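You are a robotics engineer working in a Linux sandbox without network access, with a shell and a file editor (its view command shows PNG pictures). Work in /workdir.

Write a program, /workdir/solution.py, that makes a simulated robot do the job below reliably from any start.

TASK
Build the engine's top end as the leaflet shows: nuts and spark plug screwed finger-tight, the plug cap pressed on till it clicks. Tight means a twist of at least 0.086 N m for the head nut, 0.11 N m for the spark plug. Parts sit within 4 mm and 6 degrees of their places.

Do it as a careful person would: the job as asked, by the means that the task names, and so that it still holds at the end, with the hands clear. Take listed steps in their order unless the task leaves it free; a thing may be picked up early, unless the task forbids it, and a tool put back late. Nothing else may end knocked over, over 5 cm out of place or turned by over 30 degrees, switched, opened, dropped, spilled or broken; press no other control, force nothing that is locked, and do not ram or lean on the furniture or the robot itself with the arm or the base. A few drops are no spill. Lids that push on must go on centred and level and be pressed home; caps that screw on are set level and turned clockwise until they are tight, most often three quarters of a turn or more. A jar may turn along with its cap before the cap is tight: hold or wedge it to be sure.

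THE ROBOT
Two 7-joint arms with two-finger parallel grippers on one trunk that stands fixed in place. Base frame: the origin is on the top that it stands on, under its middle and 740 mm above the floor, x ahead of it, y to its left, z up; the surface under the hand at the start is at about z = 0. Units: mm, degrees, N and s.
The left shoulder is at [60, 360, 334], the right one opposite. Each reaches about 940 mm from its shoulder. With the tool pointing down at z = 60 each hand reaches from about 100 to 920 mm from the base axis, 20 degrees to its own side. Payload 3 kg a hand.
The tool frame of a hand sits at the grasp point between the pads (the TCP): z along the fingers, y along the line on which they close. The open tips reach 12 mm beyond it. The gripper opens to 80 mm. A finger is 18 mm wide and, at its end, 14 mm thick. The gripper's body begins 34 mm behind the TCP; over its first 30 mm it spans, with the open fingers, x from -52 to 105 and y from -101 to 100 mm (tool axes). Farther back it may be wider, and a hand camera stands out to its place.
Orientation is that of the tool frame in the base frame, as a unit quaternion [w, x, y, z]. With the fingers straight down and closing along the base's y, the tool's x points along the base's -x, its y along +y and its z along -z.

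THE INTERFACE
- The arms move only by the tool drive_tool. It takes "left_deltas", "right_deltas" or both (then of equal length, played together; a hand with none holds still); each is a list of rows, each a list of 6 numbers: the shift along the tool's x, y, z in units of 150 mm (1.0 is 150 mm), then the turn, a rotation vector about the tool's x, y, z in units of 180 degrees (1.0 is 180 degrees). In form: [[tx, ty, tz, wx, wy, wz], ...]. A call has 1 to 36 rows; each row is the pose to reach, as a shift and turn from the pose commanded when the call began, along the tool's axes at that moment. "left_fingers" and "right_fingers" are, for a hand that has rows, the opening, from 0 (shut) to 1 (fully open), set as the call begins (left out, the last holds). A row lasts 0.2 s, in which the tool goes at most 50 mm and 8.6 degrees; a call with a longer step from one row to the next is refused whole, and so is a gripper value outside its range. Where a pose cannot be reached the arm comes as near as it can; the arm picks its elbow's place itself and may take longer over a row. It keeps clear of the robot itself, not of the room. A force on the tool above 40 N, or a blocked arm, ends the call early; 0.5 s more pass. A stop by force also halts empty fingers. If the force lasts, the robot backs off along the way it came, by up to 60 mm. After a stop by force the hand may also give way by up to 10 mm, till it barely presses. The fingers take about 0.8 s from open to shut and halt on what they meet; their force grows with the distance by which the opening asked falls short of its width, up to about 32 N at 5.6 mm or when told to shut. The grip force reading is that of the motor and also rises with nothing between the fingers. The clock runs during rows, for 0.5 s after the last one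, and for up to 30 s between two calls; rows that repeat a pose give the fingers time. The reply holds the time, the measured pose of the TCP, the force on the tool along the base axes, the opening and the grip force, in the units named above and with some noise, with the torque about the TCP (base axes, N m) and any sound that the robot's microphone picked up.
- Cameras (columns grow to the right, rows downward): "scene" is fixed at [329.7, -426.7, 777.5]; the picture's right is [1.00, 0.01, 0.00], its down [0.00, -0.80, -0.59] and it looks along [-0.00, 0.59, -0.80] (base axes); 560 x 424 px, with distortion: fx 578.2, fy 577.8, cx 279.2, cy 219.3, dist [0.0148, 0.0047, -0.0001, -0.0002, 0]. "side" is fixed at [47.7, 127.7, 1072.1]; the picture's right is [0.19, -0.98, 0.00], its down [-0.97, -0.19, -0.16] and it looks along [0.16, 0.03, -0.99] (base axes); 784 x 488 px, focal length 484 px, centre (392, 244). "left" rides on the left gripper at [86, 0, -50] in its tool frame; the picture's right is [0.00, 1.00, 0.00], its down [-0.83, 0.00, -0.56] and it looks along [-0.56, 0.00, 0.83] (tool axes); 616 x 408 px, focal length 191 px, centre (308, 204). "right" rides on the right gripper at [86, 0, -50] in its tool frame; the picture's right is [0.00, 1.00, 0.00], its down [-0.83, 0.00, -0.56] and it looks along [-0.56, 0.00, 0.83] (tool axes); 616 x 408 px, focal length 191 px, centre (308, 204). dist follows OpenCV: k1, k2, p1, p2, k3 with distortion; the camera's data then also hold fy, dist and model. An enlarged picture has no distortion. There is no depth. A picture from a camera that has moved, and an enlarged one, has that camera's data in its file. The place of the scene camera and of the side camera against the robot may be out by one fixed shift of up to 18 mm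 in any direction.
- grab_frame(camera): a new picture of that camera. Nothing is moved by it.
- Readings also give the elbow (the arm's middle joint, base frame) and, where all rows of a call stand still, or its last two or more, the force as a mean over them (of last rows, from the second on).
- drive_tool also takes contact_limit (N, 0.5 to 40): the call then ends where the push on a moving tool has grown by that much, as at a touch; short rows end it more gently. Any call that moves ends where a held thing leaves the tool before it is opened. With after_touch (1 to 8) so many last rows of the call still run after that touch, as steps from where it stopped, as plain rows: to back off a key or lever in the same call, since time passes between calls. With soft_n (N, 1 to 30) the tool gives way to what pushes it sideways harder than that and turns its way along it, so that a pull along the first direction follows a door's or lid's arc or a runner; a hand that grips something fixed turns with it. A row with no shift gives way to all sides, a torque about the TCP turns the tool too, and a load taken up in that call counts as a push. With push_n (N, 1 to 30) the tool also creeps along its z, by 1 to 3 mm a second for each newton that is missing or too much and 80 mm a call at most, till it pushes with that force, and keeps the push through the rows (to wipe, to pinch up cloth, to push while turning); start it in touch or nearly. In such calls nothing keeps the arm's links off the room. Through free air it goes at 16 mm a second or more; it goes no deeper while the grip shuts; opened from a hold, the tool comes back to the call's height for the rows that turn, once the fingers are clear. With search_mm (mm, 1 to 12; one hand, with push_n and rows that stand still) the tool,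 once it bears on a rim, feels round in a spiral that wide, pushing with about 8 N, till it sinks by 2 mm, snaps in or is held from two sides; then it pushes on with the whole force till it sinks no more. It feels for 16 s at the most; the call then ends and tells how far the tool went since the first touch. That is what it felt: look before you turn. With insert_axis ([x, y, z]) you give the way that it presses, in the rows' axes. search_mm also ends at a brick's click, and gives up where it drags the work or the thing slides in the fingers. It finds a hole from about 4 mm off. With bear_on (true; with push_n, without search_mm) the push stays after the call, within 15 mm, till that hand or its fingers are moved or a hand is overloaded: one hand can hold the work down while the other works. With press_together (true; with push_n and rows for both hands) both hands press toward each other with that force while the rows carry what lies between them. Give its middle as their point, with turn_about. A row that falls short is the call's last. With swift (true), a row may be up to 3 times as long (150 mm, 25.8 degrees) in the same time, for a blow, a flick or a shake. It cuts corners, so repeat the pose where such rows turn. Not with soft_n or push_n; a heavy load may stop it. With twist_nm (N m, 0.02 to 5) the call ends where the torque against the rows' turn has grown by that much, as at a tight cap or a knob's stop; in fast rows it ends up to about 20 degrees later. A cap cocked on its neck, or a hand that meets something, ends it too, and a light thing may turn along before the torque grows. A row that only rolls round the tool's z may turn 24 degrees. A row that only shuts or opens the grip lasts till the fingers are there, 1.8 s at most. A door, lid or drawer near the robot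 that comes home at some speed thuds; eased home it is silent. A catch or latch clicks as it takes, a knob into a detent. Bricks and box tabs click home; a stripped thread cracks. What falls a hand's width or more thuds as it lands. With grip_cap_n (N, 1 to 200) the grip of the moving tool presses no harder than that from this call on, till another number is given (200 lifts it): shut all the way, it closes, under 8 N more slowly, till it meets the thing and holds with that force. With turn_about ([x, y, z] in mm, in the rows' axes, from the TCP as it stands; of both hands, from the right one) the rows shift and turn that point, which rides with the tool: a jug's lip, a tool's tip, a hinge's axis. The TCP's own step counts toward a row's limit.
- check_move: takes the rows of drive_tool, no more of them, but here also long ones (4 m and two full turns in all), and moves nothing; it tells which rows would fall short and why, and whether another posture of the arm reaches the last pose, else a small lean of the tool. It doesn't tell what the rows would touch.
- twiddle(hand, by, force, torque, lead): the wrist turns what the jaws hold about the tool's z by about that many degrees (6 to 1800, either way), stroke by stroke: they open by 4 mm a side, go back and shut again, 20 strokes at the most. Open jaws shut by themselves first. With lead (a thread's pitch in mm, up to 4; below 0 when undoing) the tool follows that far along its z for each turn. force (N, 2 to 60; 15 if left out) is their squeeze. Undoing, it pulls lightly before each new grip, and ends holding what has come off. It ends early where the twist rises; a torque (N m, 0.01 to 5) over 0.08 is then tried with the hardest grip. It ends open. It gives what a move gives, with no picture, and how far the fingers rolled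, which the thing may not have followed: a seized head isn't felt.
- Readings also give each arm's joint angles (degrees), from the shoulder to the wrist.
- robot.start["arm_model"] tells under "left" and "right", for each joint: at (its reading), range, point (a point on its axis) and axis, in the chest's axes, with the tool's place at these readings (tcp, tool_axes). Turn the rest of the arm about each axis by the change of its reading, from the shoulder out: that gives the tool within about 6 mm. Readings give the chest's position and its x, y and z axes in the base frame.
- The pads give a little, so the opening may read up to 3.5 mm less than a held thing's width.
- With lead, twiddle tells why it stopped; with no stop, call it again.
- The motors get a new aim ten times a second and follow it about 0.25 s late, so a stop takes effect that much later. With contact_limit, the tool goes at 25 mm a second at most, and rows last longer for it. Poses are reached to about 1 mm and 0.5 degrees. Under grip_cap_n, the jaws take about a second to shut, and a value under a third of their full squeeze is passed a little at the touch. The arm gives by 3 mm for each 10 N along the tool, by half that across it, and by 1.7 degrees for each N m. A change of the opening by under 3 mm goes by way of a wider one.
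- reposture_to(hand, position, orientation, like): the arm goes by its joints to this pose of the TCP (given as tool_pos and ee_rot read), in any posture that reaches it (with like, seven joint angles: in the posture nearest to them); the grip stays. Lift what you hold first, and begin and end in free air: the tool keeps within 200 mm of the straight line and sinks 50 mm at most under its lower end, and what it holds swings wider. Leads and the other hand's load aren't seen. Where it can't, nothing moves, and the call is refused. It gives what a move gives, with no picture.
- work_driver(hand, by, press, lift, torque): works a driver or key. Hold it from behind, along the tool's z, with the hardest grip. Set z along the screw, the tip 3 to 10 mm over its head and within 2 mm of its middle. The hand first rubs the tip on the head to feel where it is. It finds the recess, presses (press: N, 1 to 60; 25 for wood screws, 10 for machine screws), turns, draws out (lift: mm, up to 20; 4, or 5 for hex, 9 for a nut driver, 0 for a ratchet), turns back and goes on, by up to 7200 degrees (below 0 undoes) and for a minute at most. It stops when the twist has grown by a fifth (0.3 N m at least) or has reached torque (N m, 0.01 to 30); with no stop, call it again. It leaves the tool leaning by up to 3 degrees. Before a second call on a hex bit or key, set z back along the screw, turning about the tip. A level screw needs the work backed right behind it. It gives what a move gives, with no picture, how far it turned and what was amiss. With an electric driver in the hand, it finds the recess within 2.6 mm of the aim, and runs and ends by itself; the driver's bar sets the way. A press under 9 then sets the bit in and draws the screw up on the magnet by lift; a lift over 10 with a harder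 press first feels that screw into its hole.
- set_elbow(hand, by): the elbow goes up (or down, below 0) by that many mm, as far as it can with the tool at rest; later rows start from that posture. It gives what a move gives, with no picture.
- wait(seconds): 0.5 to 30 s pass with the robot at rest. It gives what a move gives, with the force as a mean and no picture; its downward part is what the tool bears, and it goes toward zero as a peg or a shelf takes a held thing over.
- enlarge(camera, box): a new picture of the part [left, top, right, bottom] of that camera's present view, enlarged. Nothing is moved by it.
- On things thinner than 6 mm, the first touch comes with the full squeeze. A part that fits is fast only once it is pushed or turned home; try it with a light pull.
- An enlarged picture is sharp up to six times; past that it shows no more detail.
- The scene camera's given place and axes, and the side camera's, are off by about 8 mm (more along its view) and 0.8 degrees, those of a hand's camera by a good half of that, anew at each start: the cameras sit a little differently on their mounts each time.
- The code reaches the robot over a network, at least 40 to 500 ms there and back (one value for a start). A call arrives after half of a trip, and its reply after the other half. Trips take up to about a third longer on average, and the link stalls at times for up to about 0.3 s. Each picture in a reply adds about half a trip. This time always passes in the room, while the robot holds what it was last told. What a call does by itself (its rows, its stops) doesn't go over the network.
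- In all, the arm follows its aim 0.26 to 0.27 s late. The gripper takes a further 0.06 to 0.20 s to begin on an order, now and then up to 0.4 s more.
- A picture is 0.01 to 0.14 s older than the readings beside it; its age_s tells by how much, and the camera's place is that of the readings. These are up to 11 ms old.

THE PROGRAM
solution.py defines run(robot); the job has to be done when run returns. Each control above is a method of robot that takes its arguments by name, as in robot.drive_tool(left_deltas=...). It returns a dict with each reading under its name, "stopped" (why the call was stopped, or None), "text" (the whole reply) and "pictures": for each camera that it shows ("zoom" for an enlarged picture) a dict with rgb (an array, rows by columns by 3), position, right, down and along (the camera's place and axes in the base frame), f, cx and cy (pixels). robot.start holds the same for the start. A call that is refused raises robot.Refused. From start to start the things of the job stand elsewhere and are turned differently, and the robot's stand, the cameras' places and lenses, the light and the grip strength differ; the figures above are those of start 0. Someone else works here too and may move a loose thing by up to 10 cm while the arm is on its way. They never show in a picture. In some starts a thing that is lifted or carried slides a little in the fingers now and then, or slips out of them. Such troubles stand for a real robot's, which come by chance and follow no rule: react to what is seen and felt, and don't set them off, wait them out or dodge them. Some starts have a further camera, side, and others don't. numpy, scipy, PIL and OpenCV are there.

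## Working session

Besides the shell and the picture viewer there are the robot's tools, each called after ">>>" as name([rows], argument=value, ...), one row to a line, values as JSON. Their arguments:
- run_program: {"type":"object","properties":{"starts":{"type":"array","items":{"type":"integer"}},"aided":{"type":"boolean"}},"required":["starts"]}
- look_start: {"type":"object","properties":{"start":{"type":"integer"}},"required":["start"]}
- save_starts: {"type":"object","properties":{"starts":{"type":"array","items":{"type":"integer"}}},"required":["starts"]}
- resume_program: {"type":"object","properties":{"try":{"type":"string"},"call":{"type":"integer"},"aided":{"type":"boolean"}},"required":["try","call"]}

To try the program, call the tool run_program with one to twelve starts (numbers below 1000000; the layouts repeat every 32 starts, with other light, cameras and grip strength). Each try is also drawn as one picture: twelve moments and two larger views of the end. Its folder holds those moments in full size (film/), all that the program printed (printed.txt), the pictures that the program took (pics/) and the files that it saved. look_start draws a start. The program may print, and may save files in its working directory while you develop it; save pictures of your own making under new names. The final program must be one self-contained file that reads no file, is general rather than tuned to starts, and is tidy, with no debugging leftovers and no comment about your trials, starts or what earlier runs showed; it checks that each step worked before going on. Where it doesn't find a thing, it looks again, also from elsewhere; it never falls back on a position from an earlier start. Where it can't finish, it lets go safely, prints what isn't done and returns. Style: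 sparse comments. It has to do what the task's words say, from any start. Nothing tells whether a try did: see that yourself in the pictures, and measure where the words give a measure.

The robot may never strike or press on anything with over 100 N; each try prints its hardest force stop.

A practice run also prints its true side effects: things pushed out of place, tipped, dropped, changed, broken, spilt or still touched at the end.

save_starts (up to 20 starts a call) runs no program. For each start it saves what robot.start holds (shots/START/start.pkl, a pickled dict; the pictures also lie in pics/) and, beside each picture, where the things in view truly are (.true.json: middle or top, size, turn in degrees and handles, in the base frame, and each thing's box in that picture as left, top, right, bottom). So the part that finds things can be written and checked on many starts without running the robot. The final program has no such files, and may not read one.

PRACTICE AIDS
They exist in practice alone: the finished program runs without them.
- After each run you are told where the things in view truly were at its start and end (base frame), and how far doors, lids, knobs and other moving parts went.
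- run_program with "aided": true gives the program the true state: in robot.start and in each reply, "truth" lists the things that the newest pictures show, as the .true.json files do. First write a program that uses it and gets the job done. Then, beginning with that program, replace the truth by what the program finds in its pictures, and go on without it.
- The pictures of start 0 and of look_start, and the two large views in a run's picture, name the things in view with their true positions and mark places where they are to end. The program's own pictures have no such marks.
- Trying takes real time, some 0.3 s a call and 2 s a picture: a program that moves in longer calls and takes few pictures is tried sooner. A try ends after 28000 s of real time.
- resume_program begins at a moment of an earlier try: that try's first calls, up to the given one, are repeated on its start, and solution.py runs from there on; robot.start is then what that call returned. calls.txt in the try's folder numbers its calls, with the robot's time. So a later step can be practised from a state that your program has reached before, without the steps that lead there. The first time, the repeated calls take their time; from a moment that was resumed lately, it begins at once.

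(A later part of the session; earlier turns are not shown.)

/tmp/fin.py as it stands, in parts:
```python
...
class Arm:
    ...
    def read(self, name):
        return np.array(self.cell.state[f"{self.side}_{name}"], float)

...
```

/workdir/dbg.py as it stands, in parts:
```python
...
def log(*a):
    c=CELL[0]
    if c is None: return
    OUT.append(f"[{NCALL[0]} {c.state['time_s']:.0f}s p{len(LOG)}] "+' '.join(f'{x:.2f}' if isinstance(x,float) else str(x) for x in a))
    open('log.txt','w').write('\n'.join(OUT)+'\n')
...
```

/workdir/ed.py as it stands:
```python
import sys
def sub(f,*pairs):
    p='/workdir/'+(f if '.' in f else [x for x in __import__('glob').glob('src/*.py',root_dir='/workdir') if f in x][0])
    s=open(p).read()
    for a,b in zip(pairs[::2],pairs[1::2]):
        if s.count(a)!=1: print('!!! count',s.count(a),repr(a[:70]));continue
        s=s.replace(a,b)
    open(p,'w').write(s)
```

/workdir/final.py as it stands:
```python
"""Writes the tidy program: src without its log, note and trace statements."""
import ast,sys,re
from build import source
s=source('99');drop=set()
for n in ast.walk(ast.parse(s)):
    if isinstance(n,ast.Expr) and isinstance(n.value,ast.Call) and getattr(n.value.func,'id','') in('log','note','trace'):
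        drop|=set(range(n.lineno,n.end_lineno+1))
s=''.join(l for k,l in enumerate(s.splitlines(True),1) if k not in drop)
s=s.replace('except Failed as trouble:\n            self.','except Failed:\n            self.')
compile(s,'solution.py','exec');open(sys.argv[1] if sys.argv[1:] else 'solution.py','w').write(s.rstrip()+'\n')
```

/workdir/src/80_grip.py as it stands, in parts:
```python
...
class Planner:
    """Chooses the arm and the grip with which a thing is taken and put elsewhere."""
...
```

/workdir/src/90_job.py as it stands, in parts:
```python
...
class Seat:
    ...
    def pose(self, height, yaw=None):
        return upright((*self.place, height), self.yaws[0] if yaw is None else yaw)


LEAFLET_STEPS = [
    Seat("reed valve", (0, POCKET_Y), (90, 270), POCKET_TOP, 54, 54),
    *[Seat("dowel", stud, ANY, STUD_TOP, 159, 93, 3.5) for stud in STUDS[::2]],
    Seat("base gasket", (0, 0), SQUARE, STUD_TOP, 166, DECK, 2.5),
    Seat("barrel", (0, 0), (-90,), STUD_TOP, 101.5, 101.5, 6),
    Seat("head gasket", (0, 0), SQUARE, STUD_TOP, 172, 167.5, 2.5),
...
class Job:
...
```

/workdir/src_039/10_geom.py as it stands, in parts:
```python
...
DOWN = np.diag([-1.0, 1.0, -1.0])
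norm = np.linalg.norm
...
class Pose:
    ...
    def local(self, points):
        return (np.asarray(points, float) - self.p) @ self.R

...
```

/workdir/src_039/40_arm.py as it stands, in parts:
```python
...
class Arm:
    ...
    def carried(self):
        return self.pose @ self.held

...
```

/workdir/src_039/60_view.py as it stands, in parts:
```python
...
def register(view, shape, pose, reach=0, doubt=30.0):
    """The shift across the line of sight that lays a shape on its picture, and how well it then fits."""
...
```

```bash
cd /workdir && cat src/50_shape.py src/60_view.py; cat build.py dbg.py c4.py
```

```text
def ring(radius, z, x=0.0, y=0.0, sides=0):
    n = sides or int(np.clip(radius * 3, 16, 40))
    a = np.arange(n) * 2 * np.pi / n
    r = radius / np.cos(np.pi / n) ** (1.0 if sides else 0.7)
    return np.c_[x + r * np.cos(a), y + r * np.sin(a), np.full(n, z)]


def square(half_x, half_y, z, corner=0.0, x=0.0, y=0.0):
    a = np.radians(np.linspace(0, 90, 6) if corner else [45])
    return np.vstack([np.c_[x + sx * (half_x - corner) + corner * np.cos(a + k * np.pi / 2),
                            y + sy * (half_y - corner) + corner * np.sin(a + k * np.pi / 2), np.full(len(a), z)]
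                      for k, (sx, sy) in enumerate(((1, 1), (-1, 1), (-1, -1), (1, -1)))])


class Body:
    """A convex body between a lower and an upper outline; `show` weighs its top rim, sides and bottom rim."""

    def __init__(self, low, high, show=(1, 1, 1), frame=Pose()):
        if np.isscalar(high):
            high = np.c_[low[:, :2], np.full(len(low), high)]
        self.low, self.high, self.show = frame.at(low), frame.at(high), show
        self.up = frame.R[:, 2]
        self.sides = unit(np.cross(np.roll(self.low, -1, 0) - self.low, self.high - self.low))
        self.normals = np.vstack([self.sides, self.up, -self.up])
        self.offsets = dot(self.normals, np.vstack([self.low, self.high[0], self.low[0]]))
        self.corners = np.vstack([self.low, self.high])
        self.centre = self.corners.mean(0)
        self.radius = norm(self.corners - self.centre, axis=1).max()

    def edges(self):
        up, before = np.tile(self.up, (len(self.low), 1)), np.roll(self.sides, 1, 0)
        return [(self.high, np.roll(self.high, -1, 0), self.sides, up, self.show[0]),
                (self.low, self.high, self.sides, before, self.show[1]),
                (self.low, np.roll(self.low, -1, 0), self.sides, -up, self.show[2])]

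    def hides(self, points, eye):
        way, to = points - eye, self.centre - eye
        hidden = (to @ to - self.radius ** 2) * dot(way, way) < (way @ to) ** 2
        if hidden.any():
            depth = self.normals @ points[hidden].T - self.offsets[:, None] + 0.25
            rate = self.normals @ -way[hidden].T
            rate[abs(rate) < 1e-9] = 1e-9
            t = -depth / rate
            hidden[hidden] = np.where(rate < 0, t, 0).max(0) < np.where(rate > 0, t, 1).min(0)
        return hidden


def block(solid):
    return Body(square(*solid.half[:2], -solid.half[2], 0.98 * solid.corner), solid.half[2], frame=solid.pose)


class Shape:
    """The edges of a thing: those of its bodies, and marks (outline, weight, facing) on their faces."""

    def __init__(self, bodies, marks=(), step=1.0):
        self.bodies = bodies
        edges = [e for b in bodies for e in b.edges()]
        edges += [(m, np.roll(m, -1, 0), *[np.tile(facing, (len(m), 1))] * 2, w) for m, w, facing in marks]
        rows = []
        for starts, ends, lefts, rights, weight in edges:
            for a, b, n, m in zip(starts, ends, lefts, rights) if weight else ():
                count = int(np.ceil(norm(b - a) / step))
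                sharp = not 0.9 < n @ m < 1 - 1e-9
                rows += [np.r_[a + (b - a) * (k + 0.5) / count, unit(b - a), n, m, sharp, weight * norm(b - a) / count]
                         for k in range(count)]
        rows = np.array(rows)
        self.points, self.tangents, self.lefts, self.rights = np.split(rows[:, :12], 4, 1)
        self.sharp, self.weights = rows[:, 12] > 0, rows[:, 13]

    def seen_from(self, eye, most=9999):
        """The points, tangents and weights of the edges that show from a place in the thing's frame."""
        left, right = dot(eye - self.points, self.lefts) > 0, dot(eye - self.points, self.rights) > 0
        k = np.flatnonzero(np.where(self.sharp, left | right, left != right))
        k = k[::len(k) // most + 1]
        for body in self.bodies:
            k = k[~body.hides(self.points[k], eye)]
        return self.points[k], self.tangents[k], self.weights[k]


def rod(radius, z0, z1, show=(1, 1, 1), x=0.0, y=0.0, sides=0, frame=Pose()):
    return Body(ring(radius, z0, x, y, sides), z1, show, frame)


def cone(r0, z0, r1, z1, show=(1, 1, 1)):
    return Body(ring(r0, z0), ring(r0, z1) * vec(r1 / r0, r1 / r0, 1), show)


def hole(radius, z, x=0.0, y=0.0, weight=1.0):
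    return ring(radius, z, x, y), weight, Z


def sample(image, uv):
    flat = uv.reshape(-1, 2).astype(np.float32)
    rows = np.pad(flat, ((0, -len(flat) % 4096 + 4096), (0, 0))).reshape(-1, 4096, 2)
    found = cv2.remap(image, rows, None, cv2.INTER_LINEAR, borderValue=(128,) * 4)
    return found.reshape(-1, image.shape[2])[:len(flat)].reshape(*uv.shape[:-1], -1)


def packed(field):
    return np.clip(64 * field + 128.5, 0, 255).astype(np.uint8)


def unpacked(field):
    return (field - np.float32(128)) / 64


def doubled(normals):
    x, y = normals[..., 0], normals[..., 1]
    return np.stack([x * x - y * y, 2 * x * y], -1)


def edge_field(image):
    """Thin ridges on a picture's sharp edges, near 1 whatever their contrast, as cosine and sine of twice their normal."""
    xx = yy = xy = soft = 0
    for channel in cv2.split(image):
        smooth = cv2.GaussianBlur(np.sqrt(channel + np.float32(4)), (0, 0), 0.8)
        gx, gy = cv2.Scharr(smooth, -1, 1, 0) / 32, cv2.Scharr(smooth, -1, 0, 1) / 32
        xx, yy, xy = xx + gx * gx, yy + gy * gy, xy + gx * gy
        soft = soft + cv2.GaussianBlur(gx, (0, 0), 3) ** 2 + cv2.GaussianBlur(gy, (0, 0), 3) ** 2
    sharp = np.maximum(np.sqrt(xx + yy) - np.sqrt(soft), 0) ** 2
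    floor = np.float32(0.01 + 4 * np.percentile(sharp[::3, ::3], 60))
    return np.dstack([xx - yy, 2 * xy]) * (sharp / (xx + yy + 1e-6) / (cv2.dilate(sharp, np.ones((3, 3))) + floor))[..., None]


def by_direction(normals, weights):
    """Shares out the weights of edge points among six directions."""
    return weights[..., None] * (normals @ (turn(Z, np.arange(0, 180, 30)) @ X)[:, :2].T) ** 4


def all_round(sums, weights):
    """One score from the sums of edges by direction, in which the weakest counts for half: a mere line scores low."""
    total = weights.sum(-1, keepdims=True) + 1e-6
    return (sums.sum(-1) / total[..., 0] + (sums / (weights + 0.004 * total)).min(-1)) / 2


class View:
    """A picture, the pose of its camera, and the bodies that stand in its way."""

    def __init__(self, picture, mount=Pose()):
        axes = np.array([picture["right"], picture["down"], picture["along"]]).T
        self.given = Pose(picture["position"], Rotation.from_matrix(axes).as_matrix())
        self.pose = self.given @ mount
        self.rgb, self.f = picture["rgb"], float(picture["f"])
        self.centre = np.float32([picture["cx"] - 0.5, picture["cy"] - 0.5])
        self.screens, self.fields = [], {}

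    def behind(self, solids):
        """The same view with more things in its way."""
        corners = np.c_[(vec(*self.rgb.shape[1::-1]) * ((0, 0), (1, 0), (1, 1), (0, 1)) - self.centre) / self.f, np.ones(4)]
        inward = unit(np.cross(corners, np.roll(corners, -1, 0)))
        other = copy.copy(self)
        other.screens = self.screens + [block(s) for s in solids if (inward @ self.pose.local(s.pose.p)).min() > -norm(s.half)]
        return other

    def pixels(self, seen):
        return self.centre + self.f * seen[..., :2] / np.maximum(seen[..., 2:], 1e-3)

    def project(self, points):
        return self.pixels(self.pose.local(points))

    def scale(self, point):
        return self.f / max(self.pose.local(point)[2], 20)

    def shows(self, points, border=2):
        uv = self.project(points)
        ok = (uv > border).all(1) & (uv < vec(*self.rgb.shape[1::-1]) - 1 - border).all(1)
        for body in self.screens:
            ok[ok] = ~body.hides(points[ok], self.pose.p)
        return ok

    def colours(self, points):
        return sample(self.rgb, self.project(points))[self.shows(points)] + 3.0 if len(points) else np.zeros((0, 3))

    def field(self, blur=0.0):
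        level = round(2 * np.log2(blur)) if blur > 0.7 else None
        if not self.fields:
            self.fields[None] = packed(edge_field(self.rgb))
        if level not in self.fields:
            sigma = 2 ** (level / 2)
            gain = np.float32(np.hypot(1, sigma / 0.9) ** 0.8)
            self.fields[level] = packed(gain * cv2.GaussianBlur(unpacked(self.fields[None]), (0, 0), sigma))
        return self.fields[level]

    def edges(self, shape, pose):
        points, tangents, weights = shape.seen_from(pose.local(self.pose.p))
        keep = self.shows(pose.at(points))
        return points[keep], tangents[keep], weights[keep]

    def trace(self, points, tangents):
        """Where edge points (camera frame) show, their normals there, and how much they are foreshortened."""
        uv = self.pixels(points)
        along = (self.pixels(points + 0.1 * tangents) - uv) * points[..., 2:] / (0.1 * self.f)
        length = np.maximum(norm(along, axis=-1), 1e-6)
        return uv, along[..., ::-1] * vec(1, -1) / length[..., None], length

    def response(self, uv, normals, blur=0.0):
        return dot(unpacked(sample(self.field(blur), uv)), doubled(normals))


def match(shape, views, poses, blur):
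    """How well the shape's edges show, 0 to 1, at each of some poses that lie near the first."""
    R, p = np.array([x.R for x in poses]), np.array([x.p for x in poses])
    sums, counts = np.zeros((2, len(poses), 6))
    for view in views:
        points, tangents, weights = view.edges(shape, poses[0])
        if len(points) < 8:
            continue
        thin = slice(None, None, len(points) * len(poses) // 60000 + 1)
        rot = (view.pose.R.T @ R).transpose(0, 2, 1)
        uv, normals, length = view.trace(points[thin] @ rot + view.pose.local(p)[:, None], tangents[thin] @ rot)
        shares = by_direction(normals, weights[thin] * length * thin.step)
        sums += np.einsum("np,npd->nd", np.minimum(view.response(uv, normals, blur * view.scale(poses[0].p)), 1), shares)
        counts += shares.sum(1)
    return all_round(sums, counts)


def scan(shape, view, rests, spots, blur):
    """The match of the shape in each of some poses about the origin, moved to each of some spots near one another."""
    middle = spots.mean(0)
    shifts = np.float32((spots - middle) @ view.pose.R).T[:, :, None]
    field = view.field(blur * view.scale(middle))
    scores = np.zeros((len(rests), len(spots)))
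    for k, rest in enumerate(rests):
        seen = view.pose.inv @ (rest + middle)
        points, tangents, weights = shape.seen_from(seen.inv.p, 130)
        _, normals, length = view.trace(seen.at(points), tangents @ seen.R.T)
        x, y, z = np.float32(seen.at(points)).T[:, None] + shifts
        u, v = view.centre[0] + view.f * x / z, view.centre[1] + view.f * y / z
        found = unpacked(cv2.remap(field, u, v, cv2.INTER_LINEAR, borderValue=(128, 128)))
        shares = by_direction(normals, weights * length)
        wanted = np.float32(doubled(normals)[:, :, None] * shares[:, None]).reshape(-1, 6)
        scores[k] = all_round(found.reshape(len(spots), -1) @ wanted, shares.sum(0))
    return scores


def sweep(shape, view, rests, spots, grain, count=1):
    """The poses, best first and apart from one another, that match best among all rests at all spots."""
    middle = rests[0].at(shape.points.mean(0))
    scores, chosen = np.zeros(len(spots)), np.zeros(len(spots), int)
    patches = (spots[:, :2] - spots[:, :2].min(0, initial=1e4)) // min(125, 60 * grain) @ (1, 1000)
    for patch in np.unique(patches):
        near = np.flatnonzero(patches == patch)
        near = near[view.shows(spots[near] + middle)]
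        if len(near):
            table = scan(shape, view, rests, spots[near], grain / 2)
            scores[near], chosen[near] = table.max(0), table.argmax(0)
    found = []
    while len(found) < count and scores.max(initial=0) > 0.08:
        k = scores.argmax()
        found.append(rests[chosen[k]] + spots[k])
        scores[norm(spots - spots[k], axis=1) < 6 * grain] = 0
    return found


def grid(xs, ys, step):
    return np.stack(np.meshgrid(np.arange(*xs, step), np.arange(*ys, step), 0.0), -1).reshape(-1, 3)


def register(view, shape, pose, reach=0, doubt=30.0):
    """The shift across the line of sight that lays a shape on its picture, and how well it then fits."""
    across = aligning(Z, unit(pose.p - view.pose.p))[:, :2]
    x = np.zeros(2)
    if reach:
        shifts = grid((-reach, reach), (-reach, reach), 1.5)[:, :2]
        x = shifts[scan(shape, view, [Pose((0, 0, 0), pose.R)], pose.p + shifts @ across.T, 1.2).argmax()]
    x = adjust(shape, [view], lambda x, _: pose + across @ x, (doubt, doubt), (1.0, 0.5, 0.25), x)
    return across @ x, match(shape, [view], [pose + across @ x], 0.3)[0]


def adjust(shape, views, place, spread, widths, start=None):
    """Moves the parameters of place(x, view), the shape's pose as that view takes it, till the edges fit.

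    `spread` is how far each parameter is expected to be from zero; `widths` (mm) narrow down the search for edges.
    """
    spread = np.array(spread, float)
    x = np.zeros(len(spread)) if start is None else np.array(start, float)
    for width in widths:
        rates, profiles, weights = [], [], []
        offsets = np.linspace(-4 * width, 4 * width, 33)
        for view in views:
            pose = place(x, view)
            points, tangents, w = view.edges(shape, pose)
            if len(points) < 8:
                continue
            seen = view.pose.inv @ pose
            uv, normals, length = view.trace(seen.at(points), tangents @ seen.R.T)
            scale = view.f / seen.at(points)[:, 2]
            moved = [view.project(place(x + 0.01 * e, view).at(points)) - uv for e in np.eye(len(x))]
            rates.append(100 * dot(np.array(moved), normals).T / scale[:, None])
            line = uv[:, None] + normals[:, None] * np.multiply.outer(scale, offsets)[..., None]
            profiles.append(np.maximum(view.response(line, normals[:, None], width * scale.mean() / 5), 0) ** 2)
            weights.append(w * length)
        if not rates:
            break
        J, profile, w = np.vstack(rates), np.vstack(profiles), np.concatenate(weights)
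        step = np.zeros(len(x))
        for _ in range(15):
            pull = profile * np.exp(-0.5 * ((offsets - (J @ step)[:, None]) / width) ** 2)
            mass = pull.sum(1)
            trust = w * mass / (mass + 0.4 / width) / (6 * width ** 2)
            target = pull @ offsets / (mass + 1e-9)
            step = np.linalg.solve((J.T * trust) @ J + np.diag(spread ** -2), J.T @ (trust * target) - x / spread ** 2)
        x = x + step
    return x


def rim_scores(view, poses):
    """How plainly the top rim of a dowel breaks the even stripes of its stud, at each of some poses along the stud."""
    azimuth = np.degrees(np.arctan2(*(view.pose.p - poses[0].p)[1::-1]))
    arc = turn(Z, azimuth + np.linspace(-60, 60, 15)) @ (4.6 * X) + 16 * Z
    points = np.array([pose.p + arc + Z * np.arange(-1, 1.1, 0.5)[:, None, None] for pose in poses])
    light = np.sqrt(sample(view.rgb, view.project(points)).mean(-1) + 4)
    steps = abs(light[:, 2:] - light[:, :-2]).mean((1, 2))
    return steps / (np.median(steps) + 0.1) / 5


def sheet_scores(view, poses):
    """How well the green ends at the base gasket's outline, at any tilt, with its highest corner at each of some poses."""
    rim, scores = GASKET.points[abs(GASKET.points).max(1) > 30][::3, :2], []
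    for k, pose in enumerate(poses):
        tilts = np.array([t for t in itertools.product(range(-5, 6), repeat=2) if np.abs(t).sum() <= min(k / 2, 5)])
        heights = 1 + tilts @ rim.T / STUDS[-1][0] - abs(tilts).sum(1)[:, None]
        points = np.array([pose.at(np.c_[scale * rim, 0 * rim[:, 0]] + heights[..., None] * Z) for scale in (0.94, 1.06)])
        r, g, b = np.moveaxis(sample(view.rgb, view.project(points)) + 3.0, -1, 0)
        inside, outside = (g > 1.17 * r) & (g > 1.05 * b)
        shown = view.shows(points.reshape(-1, 3)).reshape(g.shape).all(0)
        scores.append(((inside & ~outside & shown).sum(1) / (shown.sum(1) + 1)).max() - 0.006 * k)
    return np.array(scores) / 0.45


def edge_scores(kind, view, poses):
    """Each of some poses, eased by a little to where the part's edges show best, and its score; over 1 is a sighting."""
    spins = np.arange(0, 60, 7.5) if kind.period == 60 else (0, -1.5, 1.5) if kind.period else (0,)
    play = [0 * Z, *grid((-1, 1.1), (-1, 1.1), 0.5)]
    sets = [[pose @ upright((0, 0, 0), spin) + shift for spin in spins for shift in play] for pose in poses]
    table = np.array([match(kind.shape, [view], near, 0.5) for near in sets]) / kind.usual
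    return [near[k] for near, k in zip(sets, table.argmax(1))], table.max(1) / 0.58


def nudged(pose, x, pivot=None):
    """A pose shifted by x[:3] and turned by x[3:] about a point, both in the axes that it is given in."""
    pivot, R = pose.p if pivot is None else pivot, turn(x[3:6])
    return Pose(pivot + R @ (pose.p - pivot) + x[:3], R @ pose.R)


import glob,sys,base64
def source(upto='99'):
    return ''.join(open(f).read() for f in sorted(glob.glob('/workdir/src/*.py')) if f.split('/')[-1][:2]<=upto)
if __name__=='__main__':
    s=source(sys.argv[1] if len(sys.argv)>1 else '99')
    for f in sys.argv[2:]:
        s+=f"RESUME={base64.b64encode(open(f,'rb').read())!r}\n" if f.endswith('.pkl') else open(f).read()
    compile(s,'solution.py','exec'); open('/workdir/solution.py','w').write(s.rstrip()+'\n')
import resource,pickle,time,io,base64,traceback
np.set_printoptions(precision=2,suppress=True,linewidth=250)
LOG=[];TAG=[''];NCALL=[0];CELL=[None];OUT=[];T0=time.time()
def log(*a):
    c=CELL[0]
    if c is None: return
    OUT.append(f"[{NCALL[0]} {c.state['time_s']:.0f}s p{len(LOG)}] "+' '.join(f'{x:.2f}' if isinstance(x,float) else str(x) for x in a))
    open('log.txt','w').write('\n'.join(OUT)+'\n')
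_look=Cell.look
def look(self,arm,target=None,size=None,tiles=1):
    v=_look(self,arm,target,size,tiles)
    LOG.append(dict(rgb=cv2.imencode('.png',v.rgb)[1].tobytes(),f=v.f,centre=v.centre,given=(v.given.p,v.given.R),pose=(v.pose.p,v.pose.R),hand=arm.side,t=self.state['time_s'],tag=TAG[0],
       tools=[(a.pose.p,a.pose.R,a.opening) for a in self.arms],q=[a.q for a in self.arms],target=target,items=[],truth=self.state.get('truth'),call=NCALL[0],
       things=[(t.kind.name,t.pose.p,t.pose.R) for t in self.things]))
    if self.engine is not None: LOG[-1]['E']=(self.engine.p,self.engine.R)
    if tiles>1: LOG[-1]['engine']=LOG[-1]['E']
    v.rec=LOG[-1]
    return v
Cell.look=look
def trace(arm,what,down,stopped):
    n=arm.engine.inv@arm.carried
    with open('trace.txt','a') as f: print(NCALL[0],TAG[0],what,f'{down:.1f}',int(bool(stopped)),n.p,f'{n.yaw:.1f}',arm.pose.p-arm.aim.p,arm.force,arm.read('ft_torque'),file=f)
def note(v,name,pose): v.rec['items'].append((name,pose.p,pose.R))
def dump(): pickle.dump(LOG,open('log.pkl','wb'))
NAMES={'hollow dowel':'dowel','cylinder barrel':'barrel','cylinder head':'head','head nut':'nut'}
def aided(cell,engine=True,T=None):
    T=T or cell.robot.start['truth']
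    if engine:
        g=[t for t in T if t['name']=='base gasket'][0]['centre']
        cell.furnish(Pose((g[0]+75,g[1]-245,0)));cell.ready=[a for a in cell.arms if norm((a.shoulder-cell.engine.p)[:2])<850]
    cell.fixed.pop('unseen',None)
    for t in T:
        n=NAMES.get(t['name'],t['name'])
        if n=='top end leaflet':
            cell.fixed['leaflet']=[Solid((-220,220),(-3,160),(-20,308)).within(upright(t['centre'][:2]+[0],t['yaw'])@Pose((0,-97,0),turn(X,-28.7)))]
        elif n in KINDS and not t['tilt']:
            P=upright(t['centre'][:2]+[t['foot_top_z'][0]],t['yaw'])
            if n=='barrel': P=P@Pose((0,12,0))
            cell.things.append(Thing(KINDS[n],P))
_call=Cell.call
def call(self,control,**a):
    NCALL[0]+=1;CELL[0]=self
    try: r=_call(self,control,**a)
    except Failed as e:
        log('REFUSED',e,{k:np.array(v) for k,v in a.items() if k in('position','like')},a.get('hand'),[(x.q,x.pose.p) for x in self.arms]);raise
    x=[l[:200] for l in r['text'].split('\n') if 'reach' in l or 'heard' in l or 'left the' in l or 'slip' in l]
    if x or r['stopped'] and not ('as much as was asked' in r['stopped'] or control=='twiddle'): log('NOTE',control,r['stopped'],x)
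    return r
Cell.call=call
class _P(pickle.Pickler):
    def persistent_id(self,o):
        if isinstance(o,type) and globals().get(o.__name__) is o and o.__module__==Pose.__module__: return ('g',o.__name__)
        if isinstance(o,Kind): return ('k',o.name)
        if type(o).__name__=='Robot': return ('r',0)
def checkpoint(job,name):
    cell=job.cell;st=cell.state;cell.state={k:v for k,v in st.items() if k!='pictures'}
    with open(f'ck_{NCALL[0]}_{name}.pkl'.replace(' ','_'),'wb') as f: _P(f).dump((NCALL[0],job))
    cell.state=st;log('checkpoint',name)
def unpickle(data,robot):
    class U(pickle.Unpickler):
        def persistent_load(self,p): return globals()[p[1]] if p[0]=='g' else KINDS[p[1]] if p[0]=='k' else robot
    NCALL[0],job=U(io.BytesIO(data)).load()
    return job
def restore(robot):
    if 'RESUME' not in globals(): return None
    job=unpickle(base64.b64decode(RESUME),robot)
    job.cell.state.update(robot.start);CELL[0]=job.cell
    return job
if 'Job' in globals():
    _mount=Job.mount
    def mount(self,seat):
        TAG[0]=seat.kind.name;checkpoint(self,f'{len(self.built)}');log('=====',seat.kind.name,f'real {time.time()-T0:.0f} cpu {time.process_time():.0f} mem {resource.getrusage(0).ru_maxrss>>10}');dump()
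        if len(self.built)>=globals().get('STOP',13): raise Failed('dev stop')
        try: return _mount(self,seat)
        except Failed as e: log('FAILED',e);raise
        finally:
            T=self.cell.state.get('truth') or []
            log('truth',[(t['name'][-6:],*self.cell.engine.local(t['centre']).round().tolist(),t['yaw'],t['tilt']) for t in T if NAMES.get(t['name'],t['name'])==seat.kind.name])
    Job.mount=mount
_survey=Finder.survey
def survey(self,*a):
    _survey(self,*a)
    log('survey',[(t.kind.name,*self.cell.engine.local(t.middle).round().tolist(),round(t.pose.tilt),round(float(getattr(t,'score',0)),2)) for t in self.cell.things],'missing',[k.name for k in KINDS.values() if self.missing(k)],f'cpu {time.process_time():.0f}')
Finder.survey=survey
_search=Finder.search
def search(self,kind,around=None,views=()):
    log('search',kind.name,None if around is None else self.cell.engine.local(around))
    _search(self,kind,around,views)
    log('searched',[(*self.cell.engine.local(t.middle).round().tolist(),round(t.pose.tilt),round(float(getattr(t,'score',0)),2)) for t in self.cell.things if t.kind is kind],f'cpu {time.process_time():.0f}')
Finder.search=search
def run(robot):
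    job=None
    try:
        job=restore(robot)
        if job is None:
            job=Job(robot);cell=job.cell
            prepare(cell)
            log('ready',[a.side for a in cell.ready],cell.engine.p,cell.engine.yaw)
            job.finder.find_leaflet()
            job.finder.survey()
        job.build()
    except Failed as e: log('STOPPED',e);print(e)
    except Exception: log(traceback.format_exc());print(traceback.format_exc()[-250:])
    finally:
        try: job.finish()
        finally: dump()
    print('built',len(job.built),'troubles',sum('TROUBLE' in l for l in OUT),f'real {time.time()-T0:.0f} cpu {time.process_time():.0f}')
STOP=13
LIMIT=7500
_call2=Cell.call
def call2(self,control,**a):
    global LIMIT
    if time.time()-T0>LIMIT: LIMIT+=2000;raise RuntimeError("dev time limit")
    return _call2(self,control,**a)
Cell.call=call2
```

```bash
cd /workdir && cat > lint.py <<'E'
import ast,sys,collections
s=open(sys.argv[1]).read();T=ast.parse(s)
loads=collections.Counter(n.id for n in ast.walk(T) if isinstance(n,ast.Name) and isinstance(n.ctx,ast.Load))
attrs=collections.Counter(n.attr for n in ast.walk(T) if isinstance(n,ast.Attribute) and isinstance(n.ctx,ast.Load))
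for n in ast.walk(T):
    if isinstance(n,(ast.Import,ast.ImportFrom)):
        for a in n.names:
            if not loads[a.asname or a.name]: print('import',a.name)
    if isinstance(n,(ast.FunctionDef,ast.ClassDef)) and not loads[n.name] and not attrs[n.name] and not n.name.startswith('__'): print('def',n.name)
    if isinstance(n,ast.Attribute) and isinstance(n.ctx,ast.Store) and not attrs[n.attr]: print('attr',n.attr,n.lineno)
    if isinstance(n,ast.FunctionDef):
        L={m.id for m in ast.walk(n) if isinstance(m,ast.Name) and isinstance(m.ctx,ast.Load)}
        S={m.id for m in ast.walk(n) if isinstance(m,ast.Name) and isinstance(m.ctx,ast.Store)}|{a.arg for a in n.args.args}
        if S-L-{'_','self'}: print('local',n.name,S-L-{'_','self'})
    if isinstance(n,ast.ExceptHandler) and n.name and not any(isinstance(m,ast.Name) and m.id==n.name for m in ast.walk(n)): print('except',n.name,n.lineno)
for n in T.body:
    if isinstance(n,ast.Assign):
        for m in ast.walk(n):
            if isinstance(m,ast.Name) and isinstance(m.ctx,ast.Store) and not loads[m.id]: print('global',m.id)
import builtins
defined={n.id for n in ast.walk(T) if isinstance(n,ast.Name) and isinstance(n.ctx,ast.Store)}|{n.name for n in ast.walk(T) if isinstance(n,(ast.FunctionDef,ast.ClassDef,ast.ExceptHandler))}|{n.arg for n in ast.walk(T) if isinstance(n,ast.arg)}|{n.asname or n.name for n in ast.walk(T) if isinstance(n,ast.alias)}|set(dir(builtins))
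print('undefined',set(loads)-defined, 'lines',s.count('\n'),'longest',max(map(len,s.split('\n'))))
E
python3 final.py fin.py && python3 lint.py fin.py; grep -n "#" fin.py; grep -n "ck_\|checkpoint 1[01]" runs/038_start271/log.txt | head; sed -n '/checkpoint 10/,+14p' runs/038_start271/log.txt | cut -c1-200; cat drop.py dd.py
```

```text
import ndimage
def run
local line_up {'fit'}
undefined set() lines 2147 longest 149
2017:        sides = [cell.engine.yaw + a for a in (-25, 25) if seat.hangs]  # from there the piston hides the dowels
2106:                return seated  # felt to go home, and it lies nowhere else
206:[700 1794s p85] checkpoint 10
406:    if not (self.hover(arm, thing.pose @ grip.pose, grip.opening) and self.check_place(arm, thing, views, 8)
[700 1794s p85] checkpoint 10
[700 1794s p85] ===== nut real 2148 cpu 254 mem 253
[700 1794s p85] take nut right 18.51 [-9.39  3.28  8.81] 32 [-159.05  -99.93    8.2 ] 92.12
[705 1834s p86] confirm nut [0.9 0.9] [ 0.15  0.1  -0.03]
[708 1838s p87] confirm nut [1.04] [ 0.02  0.06 -0.35]
[710 1842s p87] gripped 17.90 [-1.16 -0.43  0.26] [-1.85 -9.07 10.03]
[713 1846s p88] in hand [-0.64 -0.51 -0.18] [ 0.31 -1.43  0.43] 1.31 17.90
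[722 1858s p88] set down [-133.21 -184.98    6.65] [ 0.97 -0.32  4.48]
[724 1861s p88] take nut right 18.51 [-10.13   3.68   8.78] 32 [-132.4  -184.47    7.37] 92.12
[727 1894s p89] confirm nut [0.88 0.88] [-0.2  -0.61  0.05]
[730 1898s p90] confirm nut [1.12] [-0.07  0.07 -0.37]
[732 1902s p90] gripped 17.90 [ 0.27 -0.32  0.78] [-1.72 -8.79 10.93]
[738 1915s p91] in hand [ 0.19 -0.28  0.08] [ 0.02 -0.34  0.4 ] 1.08 17.90
[747 1927s p91] set down [  18.71 -369.29    6.31] [-0.69 -0.41  3.56]
[749 1930s p91] take nut left 2.67 [-7.58  4.25  8.86] 32 [  19.51 -368.79    7.37] 92.12
_take=Hands.take
DROPPED=set();RNG=[]
def take(self,arm,thing,grip):
    ok=_take(self,arm,thing,grip)
    if not RNG:
        RNG.append(np.random.default_rng(int(abs(self.cell.robot.start['left_tool_pos'][0]*1000+self.cell.robot.start['right_tool_pos'][1]*10))))
        RNG.append(list(RNG[0].choice(DROPS[1],DROPS[0],replace=False)));log('will drop',RNG[1])
    if ok and thing.kind.name in RNG[1]:
        RNG[1].remove(thing.kind.name)
        far=unit((arm.pose.p-arm.engine.p)*LEVEL)
        for ax in RNG[0].permutation([(0,40,0),(0,-40,0),(25,0,0),(-25,0,0)]):
            P=(arm.aim+Z*(thing.kind.size/4-10))@Pose(R=turn(ax*1.))
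            path=arm.follow(arm.q,[arm.pose,P])
            if path is not None and arm.link_gap(path).min()>8 and arm.hand_gap([P],HAND_SKIN)[0]>8: arm.move(P);break
        log('DROP',thing.kind.name,self.cell.engine.local(arm.carried.p))
        t=arm.thing;arm.thing=None;arm.grip(arm.opening+20);arm.shift(60*Z);arm.grip(0);arm.thing=t;arm.shift(5*Z)
    return ok
Hands.take=take
DROPS=(3,['reed valve','dowel','nut','head','barrel','spark plug','plug cap'])
```

```bash
cd /workdir && python3 - <<'E'
from ed import sub
sub('10_','from scipy import ndimage\n','')
sub('90_','''        shift, fit = register(view, shape, pose, doubt=0.5)
        log("host", shift, fit, pose.p - arm.engine.p)''','''        shift = register(view, shape, pose, doubt=0.5)[0]
        log("host", shift, pose.p - arm.engine.p)''')
E
cat > nn.py <<'E'
DROPS=(2,['nut','nut'])
LEAFLET_STEPS[:]=LEAFLET_STEPS[7:9]
for s_ in LEAFLET_STEPS: s_.rest=198.5
LIMIT=1300
def screw(self,arm,seat):
    ok=(arm.pose @ Pose(R=DOWN)).tilt <= 5 and norm(arm.held.p[:2]) <= 4
    log('SCREW',ok,arm.engine.local(arm.carried.p));arm.thing=arm.thing
    if ok and not RNG[1]: RNG[1].append('nut')
    return ok
Job.screw=screw
DROPS=(1,['nut'])
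E
python3 build.py 99 dbg.py c4.py drop.py nn.py
```

```text
(no output)
```

>>> run_program(starts=[271,266], aided=true)

```text
start 271: the program ran to its end; ended at 446 s after 240 calls; force stops 0; side effects: none; picture: runs/039_start271/film.png
truly, at the start (base frame, mm): hollow dowel middle [299.0, -32.0, 8.0], turned -70.0 degrees; hollow dowel middle [234.0, 180.0, 8.0], turned -52.0 degrees; base gasket middle [245.0, 400.0, 19.0], turned -90.0 degrees; head gasket middle [245.0, 300.0, 19.0], turned -90.0 degrees; cylinder barrel middle [406.0, 303.0, 33.0], turned 86.0 degrees; cylinder head middle [406.0, 457.0, 12.0], turned -88.0 degrees; reed valve middle [461.0, -197.0, 25.0], turned -94.0 degrees; head nut middle [459.0, 29.0, 9.0], turned 169.0 degrees; head nut middle [244.0, -48.0, 9.0], turned 57.0 degrees; head nut middle [404.0, -206.0, 9.0], turned 51.0 degrees; head nut middle [240.0, 31.0, 9.0], turned -141.0 degrees; spark plug middle [368.0, 113.0, 42.0], turned 88.0 degrees; plug cap middle [156.0, 236.0, 25.0], turned -132.0 degrees; top end leaflet middle [594.0, 141.0, 133.0], turned -91.0 degrees
truly, at the end (base frame, mm): hollow dowel middle [299.0, -32.0, 8.0], turned -70.0 degrees; hollow dowel middle [234.0, 180.0, 8.0], turned -52.0 degrees; base gasket middle [245.0, 400.0, 19.0], turned -90.0 degrees; head gasket middle [245.0, 300.0, 19.0], turned -90.0 degrees; cylinder barrel middle [406.0, 303.0, 33.0], turned 86.0 degrees; cylinder head middle [406.0, 457.0, 12.0], turned -88.0 degrees; reed valve middle [461.0, -197.0, 25.0], turned -94.0 degrees; head nut middle [462.0, 38.0, 9.0], turned 169.0 degrees; head nut middle [242.0, -41.0, 7.0], turned -26.0 degrees; head nut middle [297.0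, 178.0, 208.0], turned 31.0 degrees; head nut middle [343.0, 132.0, 208.0], turned 170.0 degrees; spark plug middle [368.0, 113.0, 42.0], turned 88.0 degrees; plug cap middle [156.0, 236.0, 25.0], turned -132.0 degrees; top end leaflet middle [594.0, 141.0, 133.0], turned -91.0 degrees
built 2 troubles 2 real 604 cpu 60

start 266: the program ran to its end; ended at 413 s after 263 calls; force stops 0; side effects: none; picture: runs/039_start266/film.png
truly, at the start (base frame, mm): hollow dowel middle [218.0, -214.0, 8.0], turned -73.0 degrees; hollow dowel middle [413.0, 23.0, 8.0], turned -60.0 degrees; base gasket middle [245.0, 400.0, 19.0], turned -90.0 degrees; head gasket middle [245.0, 300.0, 19.0], turned -90.0 degrees; cylinder barrel middle [96.0, 181.0, 33.0], turned -48.0 degrees; cylinder head middle [382.0, 400.0, 12.0], turned -154.0 degrees; reed valve middle [142.0, 24.0, 25.0], turned 22.0 degrees; head nut middle [489.0, -133.0, 9.0], turned -132.0 degrees; head nut middle [224.0, -127.0, 9.0], turned -22.0 degrees; head nut middle [193.0, 139.0, 9.0], turned -45.0 degrees; head nut middle [188.0, -127.0, 9.0], turned 112.0 degrees; spark plug middle [267.0, 192.0, 42.0], turned 165.0 degrees; plug cap middle [347.0, -71.0, 25.0], turned 33.0 degrees; top end leaflet middle [592.0, 158.0, 133.0], turned -99.0 degrees
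truly, at the end (base frame, mm): hollow dowel middle [218.0, -214.0, 8.0], turned -73.0 degrees; hollow dowel middle [413.0, 23.0, 8.0], turned -60.0 degrees; base gasket middle [245.0, 400.0, 19.0], turned -90.0 degrees; head gasket middle [245.0, 300.0, 19.0], turned -90.0 degrees; cylinder barrel middle [96.0, 181.0, 33.0], turned -48.0 degrees; cylinder head middle [382.0, 400.0, 12.0], turned -154.0 degrees; reed valve middle [142.0, 24.0, 25.0], turned 22.0 degrees; head nut middle [520.0, -160.0, 7.0], turned -131.0 degrees; head nut middle [183.0, -100.0, 7.0], turned 62.0 degrees; head nut middle [343.0, 132.0, 208.0], turned -59.0 degrees; head nut middle [297.0, 178.0, 208.0], turned 60.0 degrees; spark plug middle [267.0, 192.0, 42.0], turned 165.0 degrees; plug cap middle [347.0, -71.0, 25.0], turned 33.0 degrees; top end leaflet middle [592.0, 158.0, 133.0], turned -99.0 degrees
built 2 troubles 2 real 592 cpu 59
```

```bash
cd /workdir && for s in 271 266; do grep -E "take |TROUBLE|found nut|DROP|SCREW|checkpoint" runs/039_start$s/log.txt | cut -c1-150; done; ls runs/039_start271/*.pkl
cat >> nn.py <<'E'
_choose=Planner.choose
def choose(self,thing,*a,**k):
    if thing.kind.name=='nut' and thing.pose.tilt<30 and thing.pose.p[2]<50 and any(t.kind is thing.kind and t.pose.tilt>60 for t in self.cell.things): return None
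    return _choose(self,thing,*a,**k)
Planner.choose=choose
E
python3 build.py 99 dbg.py c4.py drop.py nn.py
```

```text
[75 134s p17] found nut 1.05 [ -75.94 -202.41    8.45] 0.00
[75 134s p17] found nut 1.01 [ -79.57 -124.12    8.42] 0.00
[75 134s p17] found nut 0.99 [  84.58 -359.97    8.32] 0.00
[75 134s p17] found nut 0.91 [ 139.66 -125.48    8.34] 0.00
[75 134s p17] checkpoint 0
[75 134s p17] take nut right 0.00 [ 0.  0. 17.] 27 [ -75.94 -202.41   -0.55] 0.00
[87 174s p19] DROP nut [ -81.49 -211.38   44.83]
[91 180s p19] TROUBLE the nut slipped out of the fingers
[111 220s p24] found nut 0.72 [ -77.9  -196.25    6.51] 90.15
[111 220s p24] take nut right 0.00 [ 0. -0. 17.] 27 [ -79.57 -124.12   -0.58] 0.00
[129 253s p27] found nut 0.80 [-91.53 -65.66   8.49] 0.00
[129 253s p27] take nut right 0.00 [ 0.  0. 17.] 27 [  84.58 -359.97   -0.68] 0.00
[159 306s p30] SCREW True [-23.3   23.5  199.03]
[166 318s p31] checkpoint 1
[166 318s p31] take nut right 0.00 [ 0. -0. 17.] 27 [ 139.66 -125.48   -0.66] 0.00
[178 341s p33] DROP nut [ 143.   -118.82   41.67]
[182 346s p33] TROUBLE the nut slipped out of the fingers
[204 381s p36] found nut 0.79 [ 141.67 -116.63    8.49] 0.00
[204 381s p36] take nut right 0.00 [ 0.  0. 17.] 27 [-91.53 -65.66  -0.51] 0.00
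[233 432s p39] SCREW True [ 24.14 -23.1  199.41]
[69 78s p15] found nut 1.11 [ -96.05 -283.59    8.73] 0.00
[69 78s p15] found nut 1.04 [-131.77 -283.3     8.7 ] 0.00
[69 78s p15] found nut 0.89 [-127.53  -16.32    8.67] 0.00
[69 78s p15] found nut 0.88 [ 169.82 -288.44    8.49] 0.00
[69 78s p15] checkpoint 0
[69 78s p15] take nut right 0.00 [-0.  0. 17.] 27 [ -96.05 -283.59   -0.27] 0.00
[82 126s p17] DROP nut [ -98.72 -275.43   42.25]
[86 131s p17] TROUBLE the nut slipped out of the fingers
[126 207s p24] found nut 0.72 [-137.03 -255.3     8.25] 90.39
[126 207s p24] take nut right 0.00 [ 0.  0. 17.] 27 [-131.77 -283.3    -0.3 ] 0.00
[157 250s p27] SCREW True [-22.21  23.21 198.52]
[164 260s p28] checkpoint 1
[164 260s p28] take nut right 0.00 [-0.  0. 17.] 27 [ 169.82 -288.44   -0.51] 0.00
[176 281s p30] DROP nut [ 176.38 -293.63   42.63]
[180 285s p30] TROUBLE the nut slipped out of the fingers
[215 350s p37] found nut 0.70 [ 200.38 -315.51    7.78] 90.72
[215 350s p37] take nut right 10.00 [ 0.  0. 23.] 27 [-127.53  -16.32   -0.33] 0.00
[246 390s p40] SCREW False [ 23.02 -23.33 198.17]
[259 409s p41] SCREW True [ 22.33 -23.22 198.5 ]
runs/039_start271/ck_166_1.pkl
runs/039_start271/ck_75_0.pkl
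runs/039_start271/log.pkl
```

>>> run_program(starts=[271,266], aided=true)

```text
start 271: the program ran to its end; ended at 627 s after 314 calls; force stops 1, the hardest at 40 N; side effects: none; picture: runs/040_start271/film.png
truly, at the start (base frame, mm): hollow dowel middle [299.0, -32.0, 8.0], turned -70.0 degrees; hollow dowel middle [234.0, 180.0, 8.0], turned -52.0 degrees; base gasket middle [245.0, 400.0, 19.0], turned -90.0 degrees; head gasket middle [245.0, 300.0, 19.0], turned -90.0 degrees; cylinder barrel middle [406.0, 303.0, 33.0], turned 86.0 degrees; cylinder head middle [406.0, 457.0, 12.0], turned -88.0 degrees; reed valve middle [461.0, -197.0, 25.0], turned -94.0 degrees; head nut middle [459.0, 29.0, 9.0], turned 169.0 degrees; head nut middle [244.0, -48.0, 9.0], turned 57.0 degrees; head nut middle [404.0, -206.0, 9.0], turned 51.0 degrees; head nut middle [240.0, 31.0, 9.0], turned -141.0 degrees; spark plug middle [368.0, 113.0, 42.0], turned 88.0 degrees; plug cap middle [156.0, 236.0, 25.0], turned -132.0 degrees; top end leaflet middle [594.0, 141.0, 133.0], turned -91.0 degrees
truly, at the end (base frame, mm): hollow dowel middle [299.0, -32.0, 8.0], turned -70.0 degrees; hollow dowel middle [234.0, 180.0, 8.0], turned -52.0 degrees; base gasket middle [245.0, 400.0, 19.0], turned -90.0 degrees; head gasket middle [245.0, 300.0, 19.0], turned -90.0 degrees; cylinder barrel middle [406.0, 303.0, 33.0], turned 86.0 degrees; cylinder head middle [406.0, 457.0, 12.0], turned -88.0 degrees; reed valve middle [461.0, -197.0, 25.0], turned -94.0 degrees; head nut middle [459.0, 29.0, 9.0], turned 169.0 degrees; head nut middle [297.0, 178.0, 208.0], turned -128.0 degrees; head nut middle [404.0, -206.0, 9.0], turned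 51.0 degrees; head nut middle [343.0, 132.0, 208.0], turned -24.0 degrees; spark plug middle [368.0, 113.0, 42.0], turned 88.0 degrees; plug cap middle [156.0, 236.0, 25.0], turned -132.0 degrees; top end leaflet middle [594.0, 141.0, 133.0], turned -91.0 degrees
built 2 troubles 3 real 892 cpu 81

start 266: the program ran to its end; ended at 371 s after 238 calls; force stops 0; side effects: none; picture: runs/040_start266/film.png
truly, at the start (base frame, mm): hollow dowel middle [218.0, -214.0, 8.0], turned -73.0 degrees; hollow dowel middle [413.0, 23.0, 8.0], turned -60.0 degrees; base gasket middle [245.0, 400.0, 19.0], turned -90.0 degrees; head gasket middle [245.0, 300.0, 19.0], turned -90.0 degrees; cylinder barrel middle [96.0, 181.0, 33.0], turned -48.0 degrees; cylinder head middle [382.0, 400.0, 12.0], turned -154.0 degrees; reed valve middle [142.0, 24.0, 25.0], turned 22.0 degrees; head nut middle [489.0, -133.0, 9.0], turned -132.0 degrees; head nut middle [224.0, -127.0, 9.0], turned -22.0 degrees; head nut middle [193.0, 139.0, 9.0], turned -45.0 degrees; head nut middle [188.0, -127.0, 9.0], turned 112.0 degrees; spark plug middle [267.0, 192.0, 42.0], turned 165.0 degrees; plug cap middle [347.0, -71.0, 25.0], turned 33.0 degrees; top end leaflet middle [592.0, 158.0, 133.0], turned -99.0 degrees
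truly, at the end (base frame, mm): hollow dowel middle [218.0, -214.0, 8.0], turned -73.0 degrees; hollow dowel middle [413.0, 23.0, 8.0], turned -60.0 degrees; base gasket middle [245.0, 400.0, 19.0], turned -90.0 degrees; head gasket middle [245.0, 300.0, 19.0], turned -90.0 degrees; cylinder barrel middle [96.0, 181.0, 33.0], turned -48.0 degrees; cylinder head middle [382.0, 400.0, 12.0], turned -154.0 degrees; reed valve middle [142.0, 24.0, 25.0], turned 22.0 degrees; head nut middle [343.0, 132.0, 208.0], turned -179.0 degrees; head nut middle [297.0, 178.0, 208.0], turned -150.0 degrees; head nut middle [193.0, 139.0, 9.0], turned -45.0 degrees; head nut middle [190.0, -126.0, 9.0], turned 112.0 degrees; spark plug middle [267.0, 192.0, 42.0], turned 165.0 degrees; plug cap middle [347.0, -71.0, 25.0], turned 33.0 degrees; top end leaflet middle [592.0, 158.0, 133.0], turned -99.0 degrees
built 2 troubles 2 real 556 cpu 54
```

```bash
cd /workdir && for s in 271 266; do grep -E "take |TROUBLE|DROP|SCREW|NOTE|fed|astray|set down|regrip" runs/040_start$s/log.txt | cut -c1-210; echo; done
```

```text
[70 128s p17] take nut right 0.00 [-0.  0. 17.] 27 [ -75.92 -202.72   -0.48] 0.00
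[87 178s p19] DROP nut [ -74.85 -195.3    42.43]
[91 184s p19] NOTE drive_tool stopped in row 1 (right hand): the arm was blocked (arm near the robot's body); the commanded pose is now the measured one []
[91 184s p19] TROUBLE the nut slipped out of the fingers
[113 227s p24] take nut left 30.64 [-9.31  5.88 16.89] 27 [ -59.91 -208.09    7.46] 90.56
[143 280s p27] fed 0 -0.22 [ 0.13  0.13 -7.22] [-0.96 -0.62  4.32]
[150 292s p28] regrip nut right [ 0.  0. 17.] 198.50
[160 313s p28] SCREW True [-22.23  22.67 198.5 ]
[167 327s p29] take nut right 0.00 [ 0. -0. 17.] 27 [ -79.76 -124.51   -0.55] 0.00
[179 352s p31] DROP nut [ -85.22 -119.61   42.43]
[183 358s p31] TROUBLE the nut slipped out of the fingers
[211 417s p36] take nut right 25.43 [-8.95  5.32 16.17] 27 [ -83.24 -115.52    8.3 ] 94.58
[226 454s p38] NOTE drive_tool stopped in row 1 (right hand): the force on the tool passed its limit at 40 N (the readings are from after the stop); the commanded pose is now the measured one []
[228 457s p38] TROUBLE the nut was not gripped
[260 526s p43] take nut right 0.80 [-7.31  4.12 16.92] 27 [-145.76  -39.47    6.47] 90.55
[297 596s p46] fed 0 0.99 [ 0.8  -0.14 -6.01] [0.2  1.98 4.84]
[297 596s p46] SCREW False [ 22.87 -21.46 199.98]
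[304 609s p47] regrip nut right [ 0.  0. 17.] 198.50
[310 622s p47] SCREW True [ 23.4 -23.  198.5]

[30 41s p8] astray from the route [ 67.5   0.8 -13.1 122.6   0.3  56.6 -82.8] [ 84.18   0.88 -29.8  122.56   0.53  56.68 -83.  ]
[31 43s p8] astray from the route [ 67.5   0.8 -13.1 122.5   0.3  56.7 -82.7] [ 84.18   0.88 -29.8  122.56   0.53  56.68 -83.  ]
[32 44s p8] astray from the route [ 67.5   0.8 -13.1 122.5   0.3  56.7 -82.7] [ 84.18   0.88 -29.8  122.56   0.53  56.68 -83.  ]
[69 79s p15] take nut right 0.00 [ 0.  0. 17.] 27 [ -95.72 -283.57   -0.24] 0.00
[71 114s p15] astray from the route [ 39.3  -1.4   1.9 131.1  61.5  38.9  -8.4] [   8.07   12.59   53.09  146.48  157.94  -27.64 -138.  ]
[82 129s p17] DROP nut [ -99.9  -276.12   42.83]
[86 133s p17] TROUBLE the nut slipped out of the fingers
[116 190s p22] take nut left 41.41 [-8.01  4.54 16.77] 27 [ -94.22 -284.01    8.16] 91.41
[146 235s p25] fed 0 0.49 [-0.04  0.06 -6.51] [0.68 1.51 5.97]
[153 246s p26] regrip nut right [-0. -0. 17.] 198.50
[163 263s p26] SCREW True [-22.51  23.17 198.5 ]
[170 274s p27] take nut right 0.00 [ 0.  0. 17.] 27 [-131.34 -283.24   -0.27] 0.00
[182 293s p29] DROP nut [-130.96 -282.1    45.27]
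[186 297s p29] TROUBLE the nut slipped out of the fingers
[205 324s p32] take nut right 0.00 [ 0.  0. 17.] 27 [ 169.86 -288.12   -0.51] 0.00
[231 360s p35] fed 0 -0.01 [ 0.81 -0.19 -7.01] [-0.81 -1.09  4.26]
[231 360s p35] SCREW True [ 23.92 -23.45 198.99]
```

```bash
cd /workdir && grep -E "^\[2(0[0-9]|1[0-9]|2[0-9]) " runs/040_start271/log.txt | cut -c1-200; sed -n '221,229p' runs/040_start271/calls.txt | cut -c1-330
```

```text
[211 417s p36] examined nut [ -74.64 -111.25    6.68] 2 [('nut', np.float64(0.81), 95), ('nut', np.float64(0.36), 93), ('nut', np.float64(0.17), 0), ('nut', np.float64(0.15), 0)]
[211 417s p36] found nut 0.81 [ -75.2  -111.55    7.58] 94.58
[211 417s p36] searched [(85.0, -360.0, 8.0, 0, 0.0), (139.0, -125.0, 9.0, 0, 0.0), (-75.0, -112.0, 8.0, 95, 0.0)] cpu 64
[211 417s p36] take nut right 25.43 [-8.95  5.32 16.17] 27 [ -83.24 -115.52    8.3 ] 94.58
[221 446s p37] confirm nut [0.65 0.65] [ 1.44  1.25 -0.01]
[224 451s p38] hidden nut
[226 454s p38] NOTE drive_tool stopped in row 1 (right hand): the force on the tool passed its limit at 40 N (the readings are from after the stop); the commanded pose is now the measured one []
[226 454s p38] gripped 0.10 [ 0.16 -0.32  0.15] [-18.9   -9.38   2.84]
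[228 457s p38] TROUBLE the nut was not gripped
221 448.3 s drive_tool
222 451.0 s drive_tool
223 451.4 s enlarge
224 452.7 s drive_tool
225 454.3 s drive_tool
226 455.6 s drive_tool
227 457.3 s drive_tool
228 459.6 s drive_tool
229 462.5 s reposture_to
```

```bash
cd /workdir && python3 - <<'E'
from ed import sub
sub('95_','except Failed as trouble:','except Exception as trouble:')
E
python3 final.py && python3 lint.py solution.py && cp solution.py final_041.py && cp -r src src_041 && grep -nE "log\(|note\(|trace\(arm|open\(|pickle" solution.py; tail -16 solution.py
```

```text
def run
undefined set() lines 2146 longest 149
                self.cell.rise(arm)


def run(robot):
    job = Job(robot)
    try:
        prepare(job.cell)
        job.finder.find_leaflet()
        job.finder.survey()
        job.build()
    except Exception as trouble:
        print(f"Stopped: {trouble}.")
    finally:
        job.finish()
    left = [seat.kind.name for seat in LEAFLET_STEPS[len(job.built):]]
    print(f"Not done: {', '.join(left)}." if left else "The top end is built.")
```

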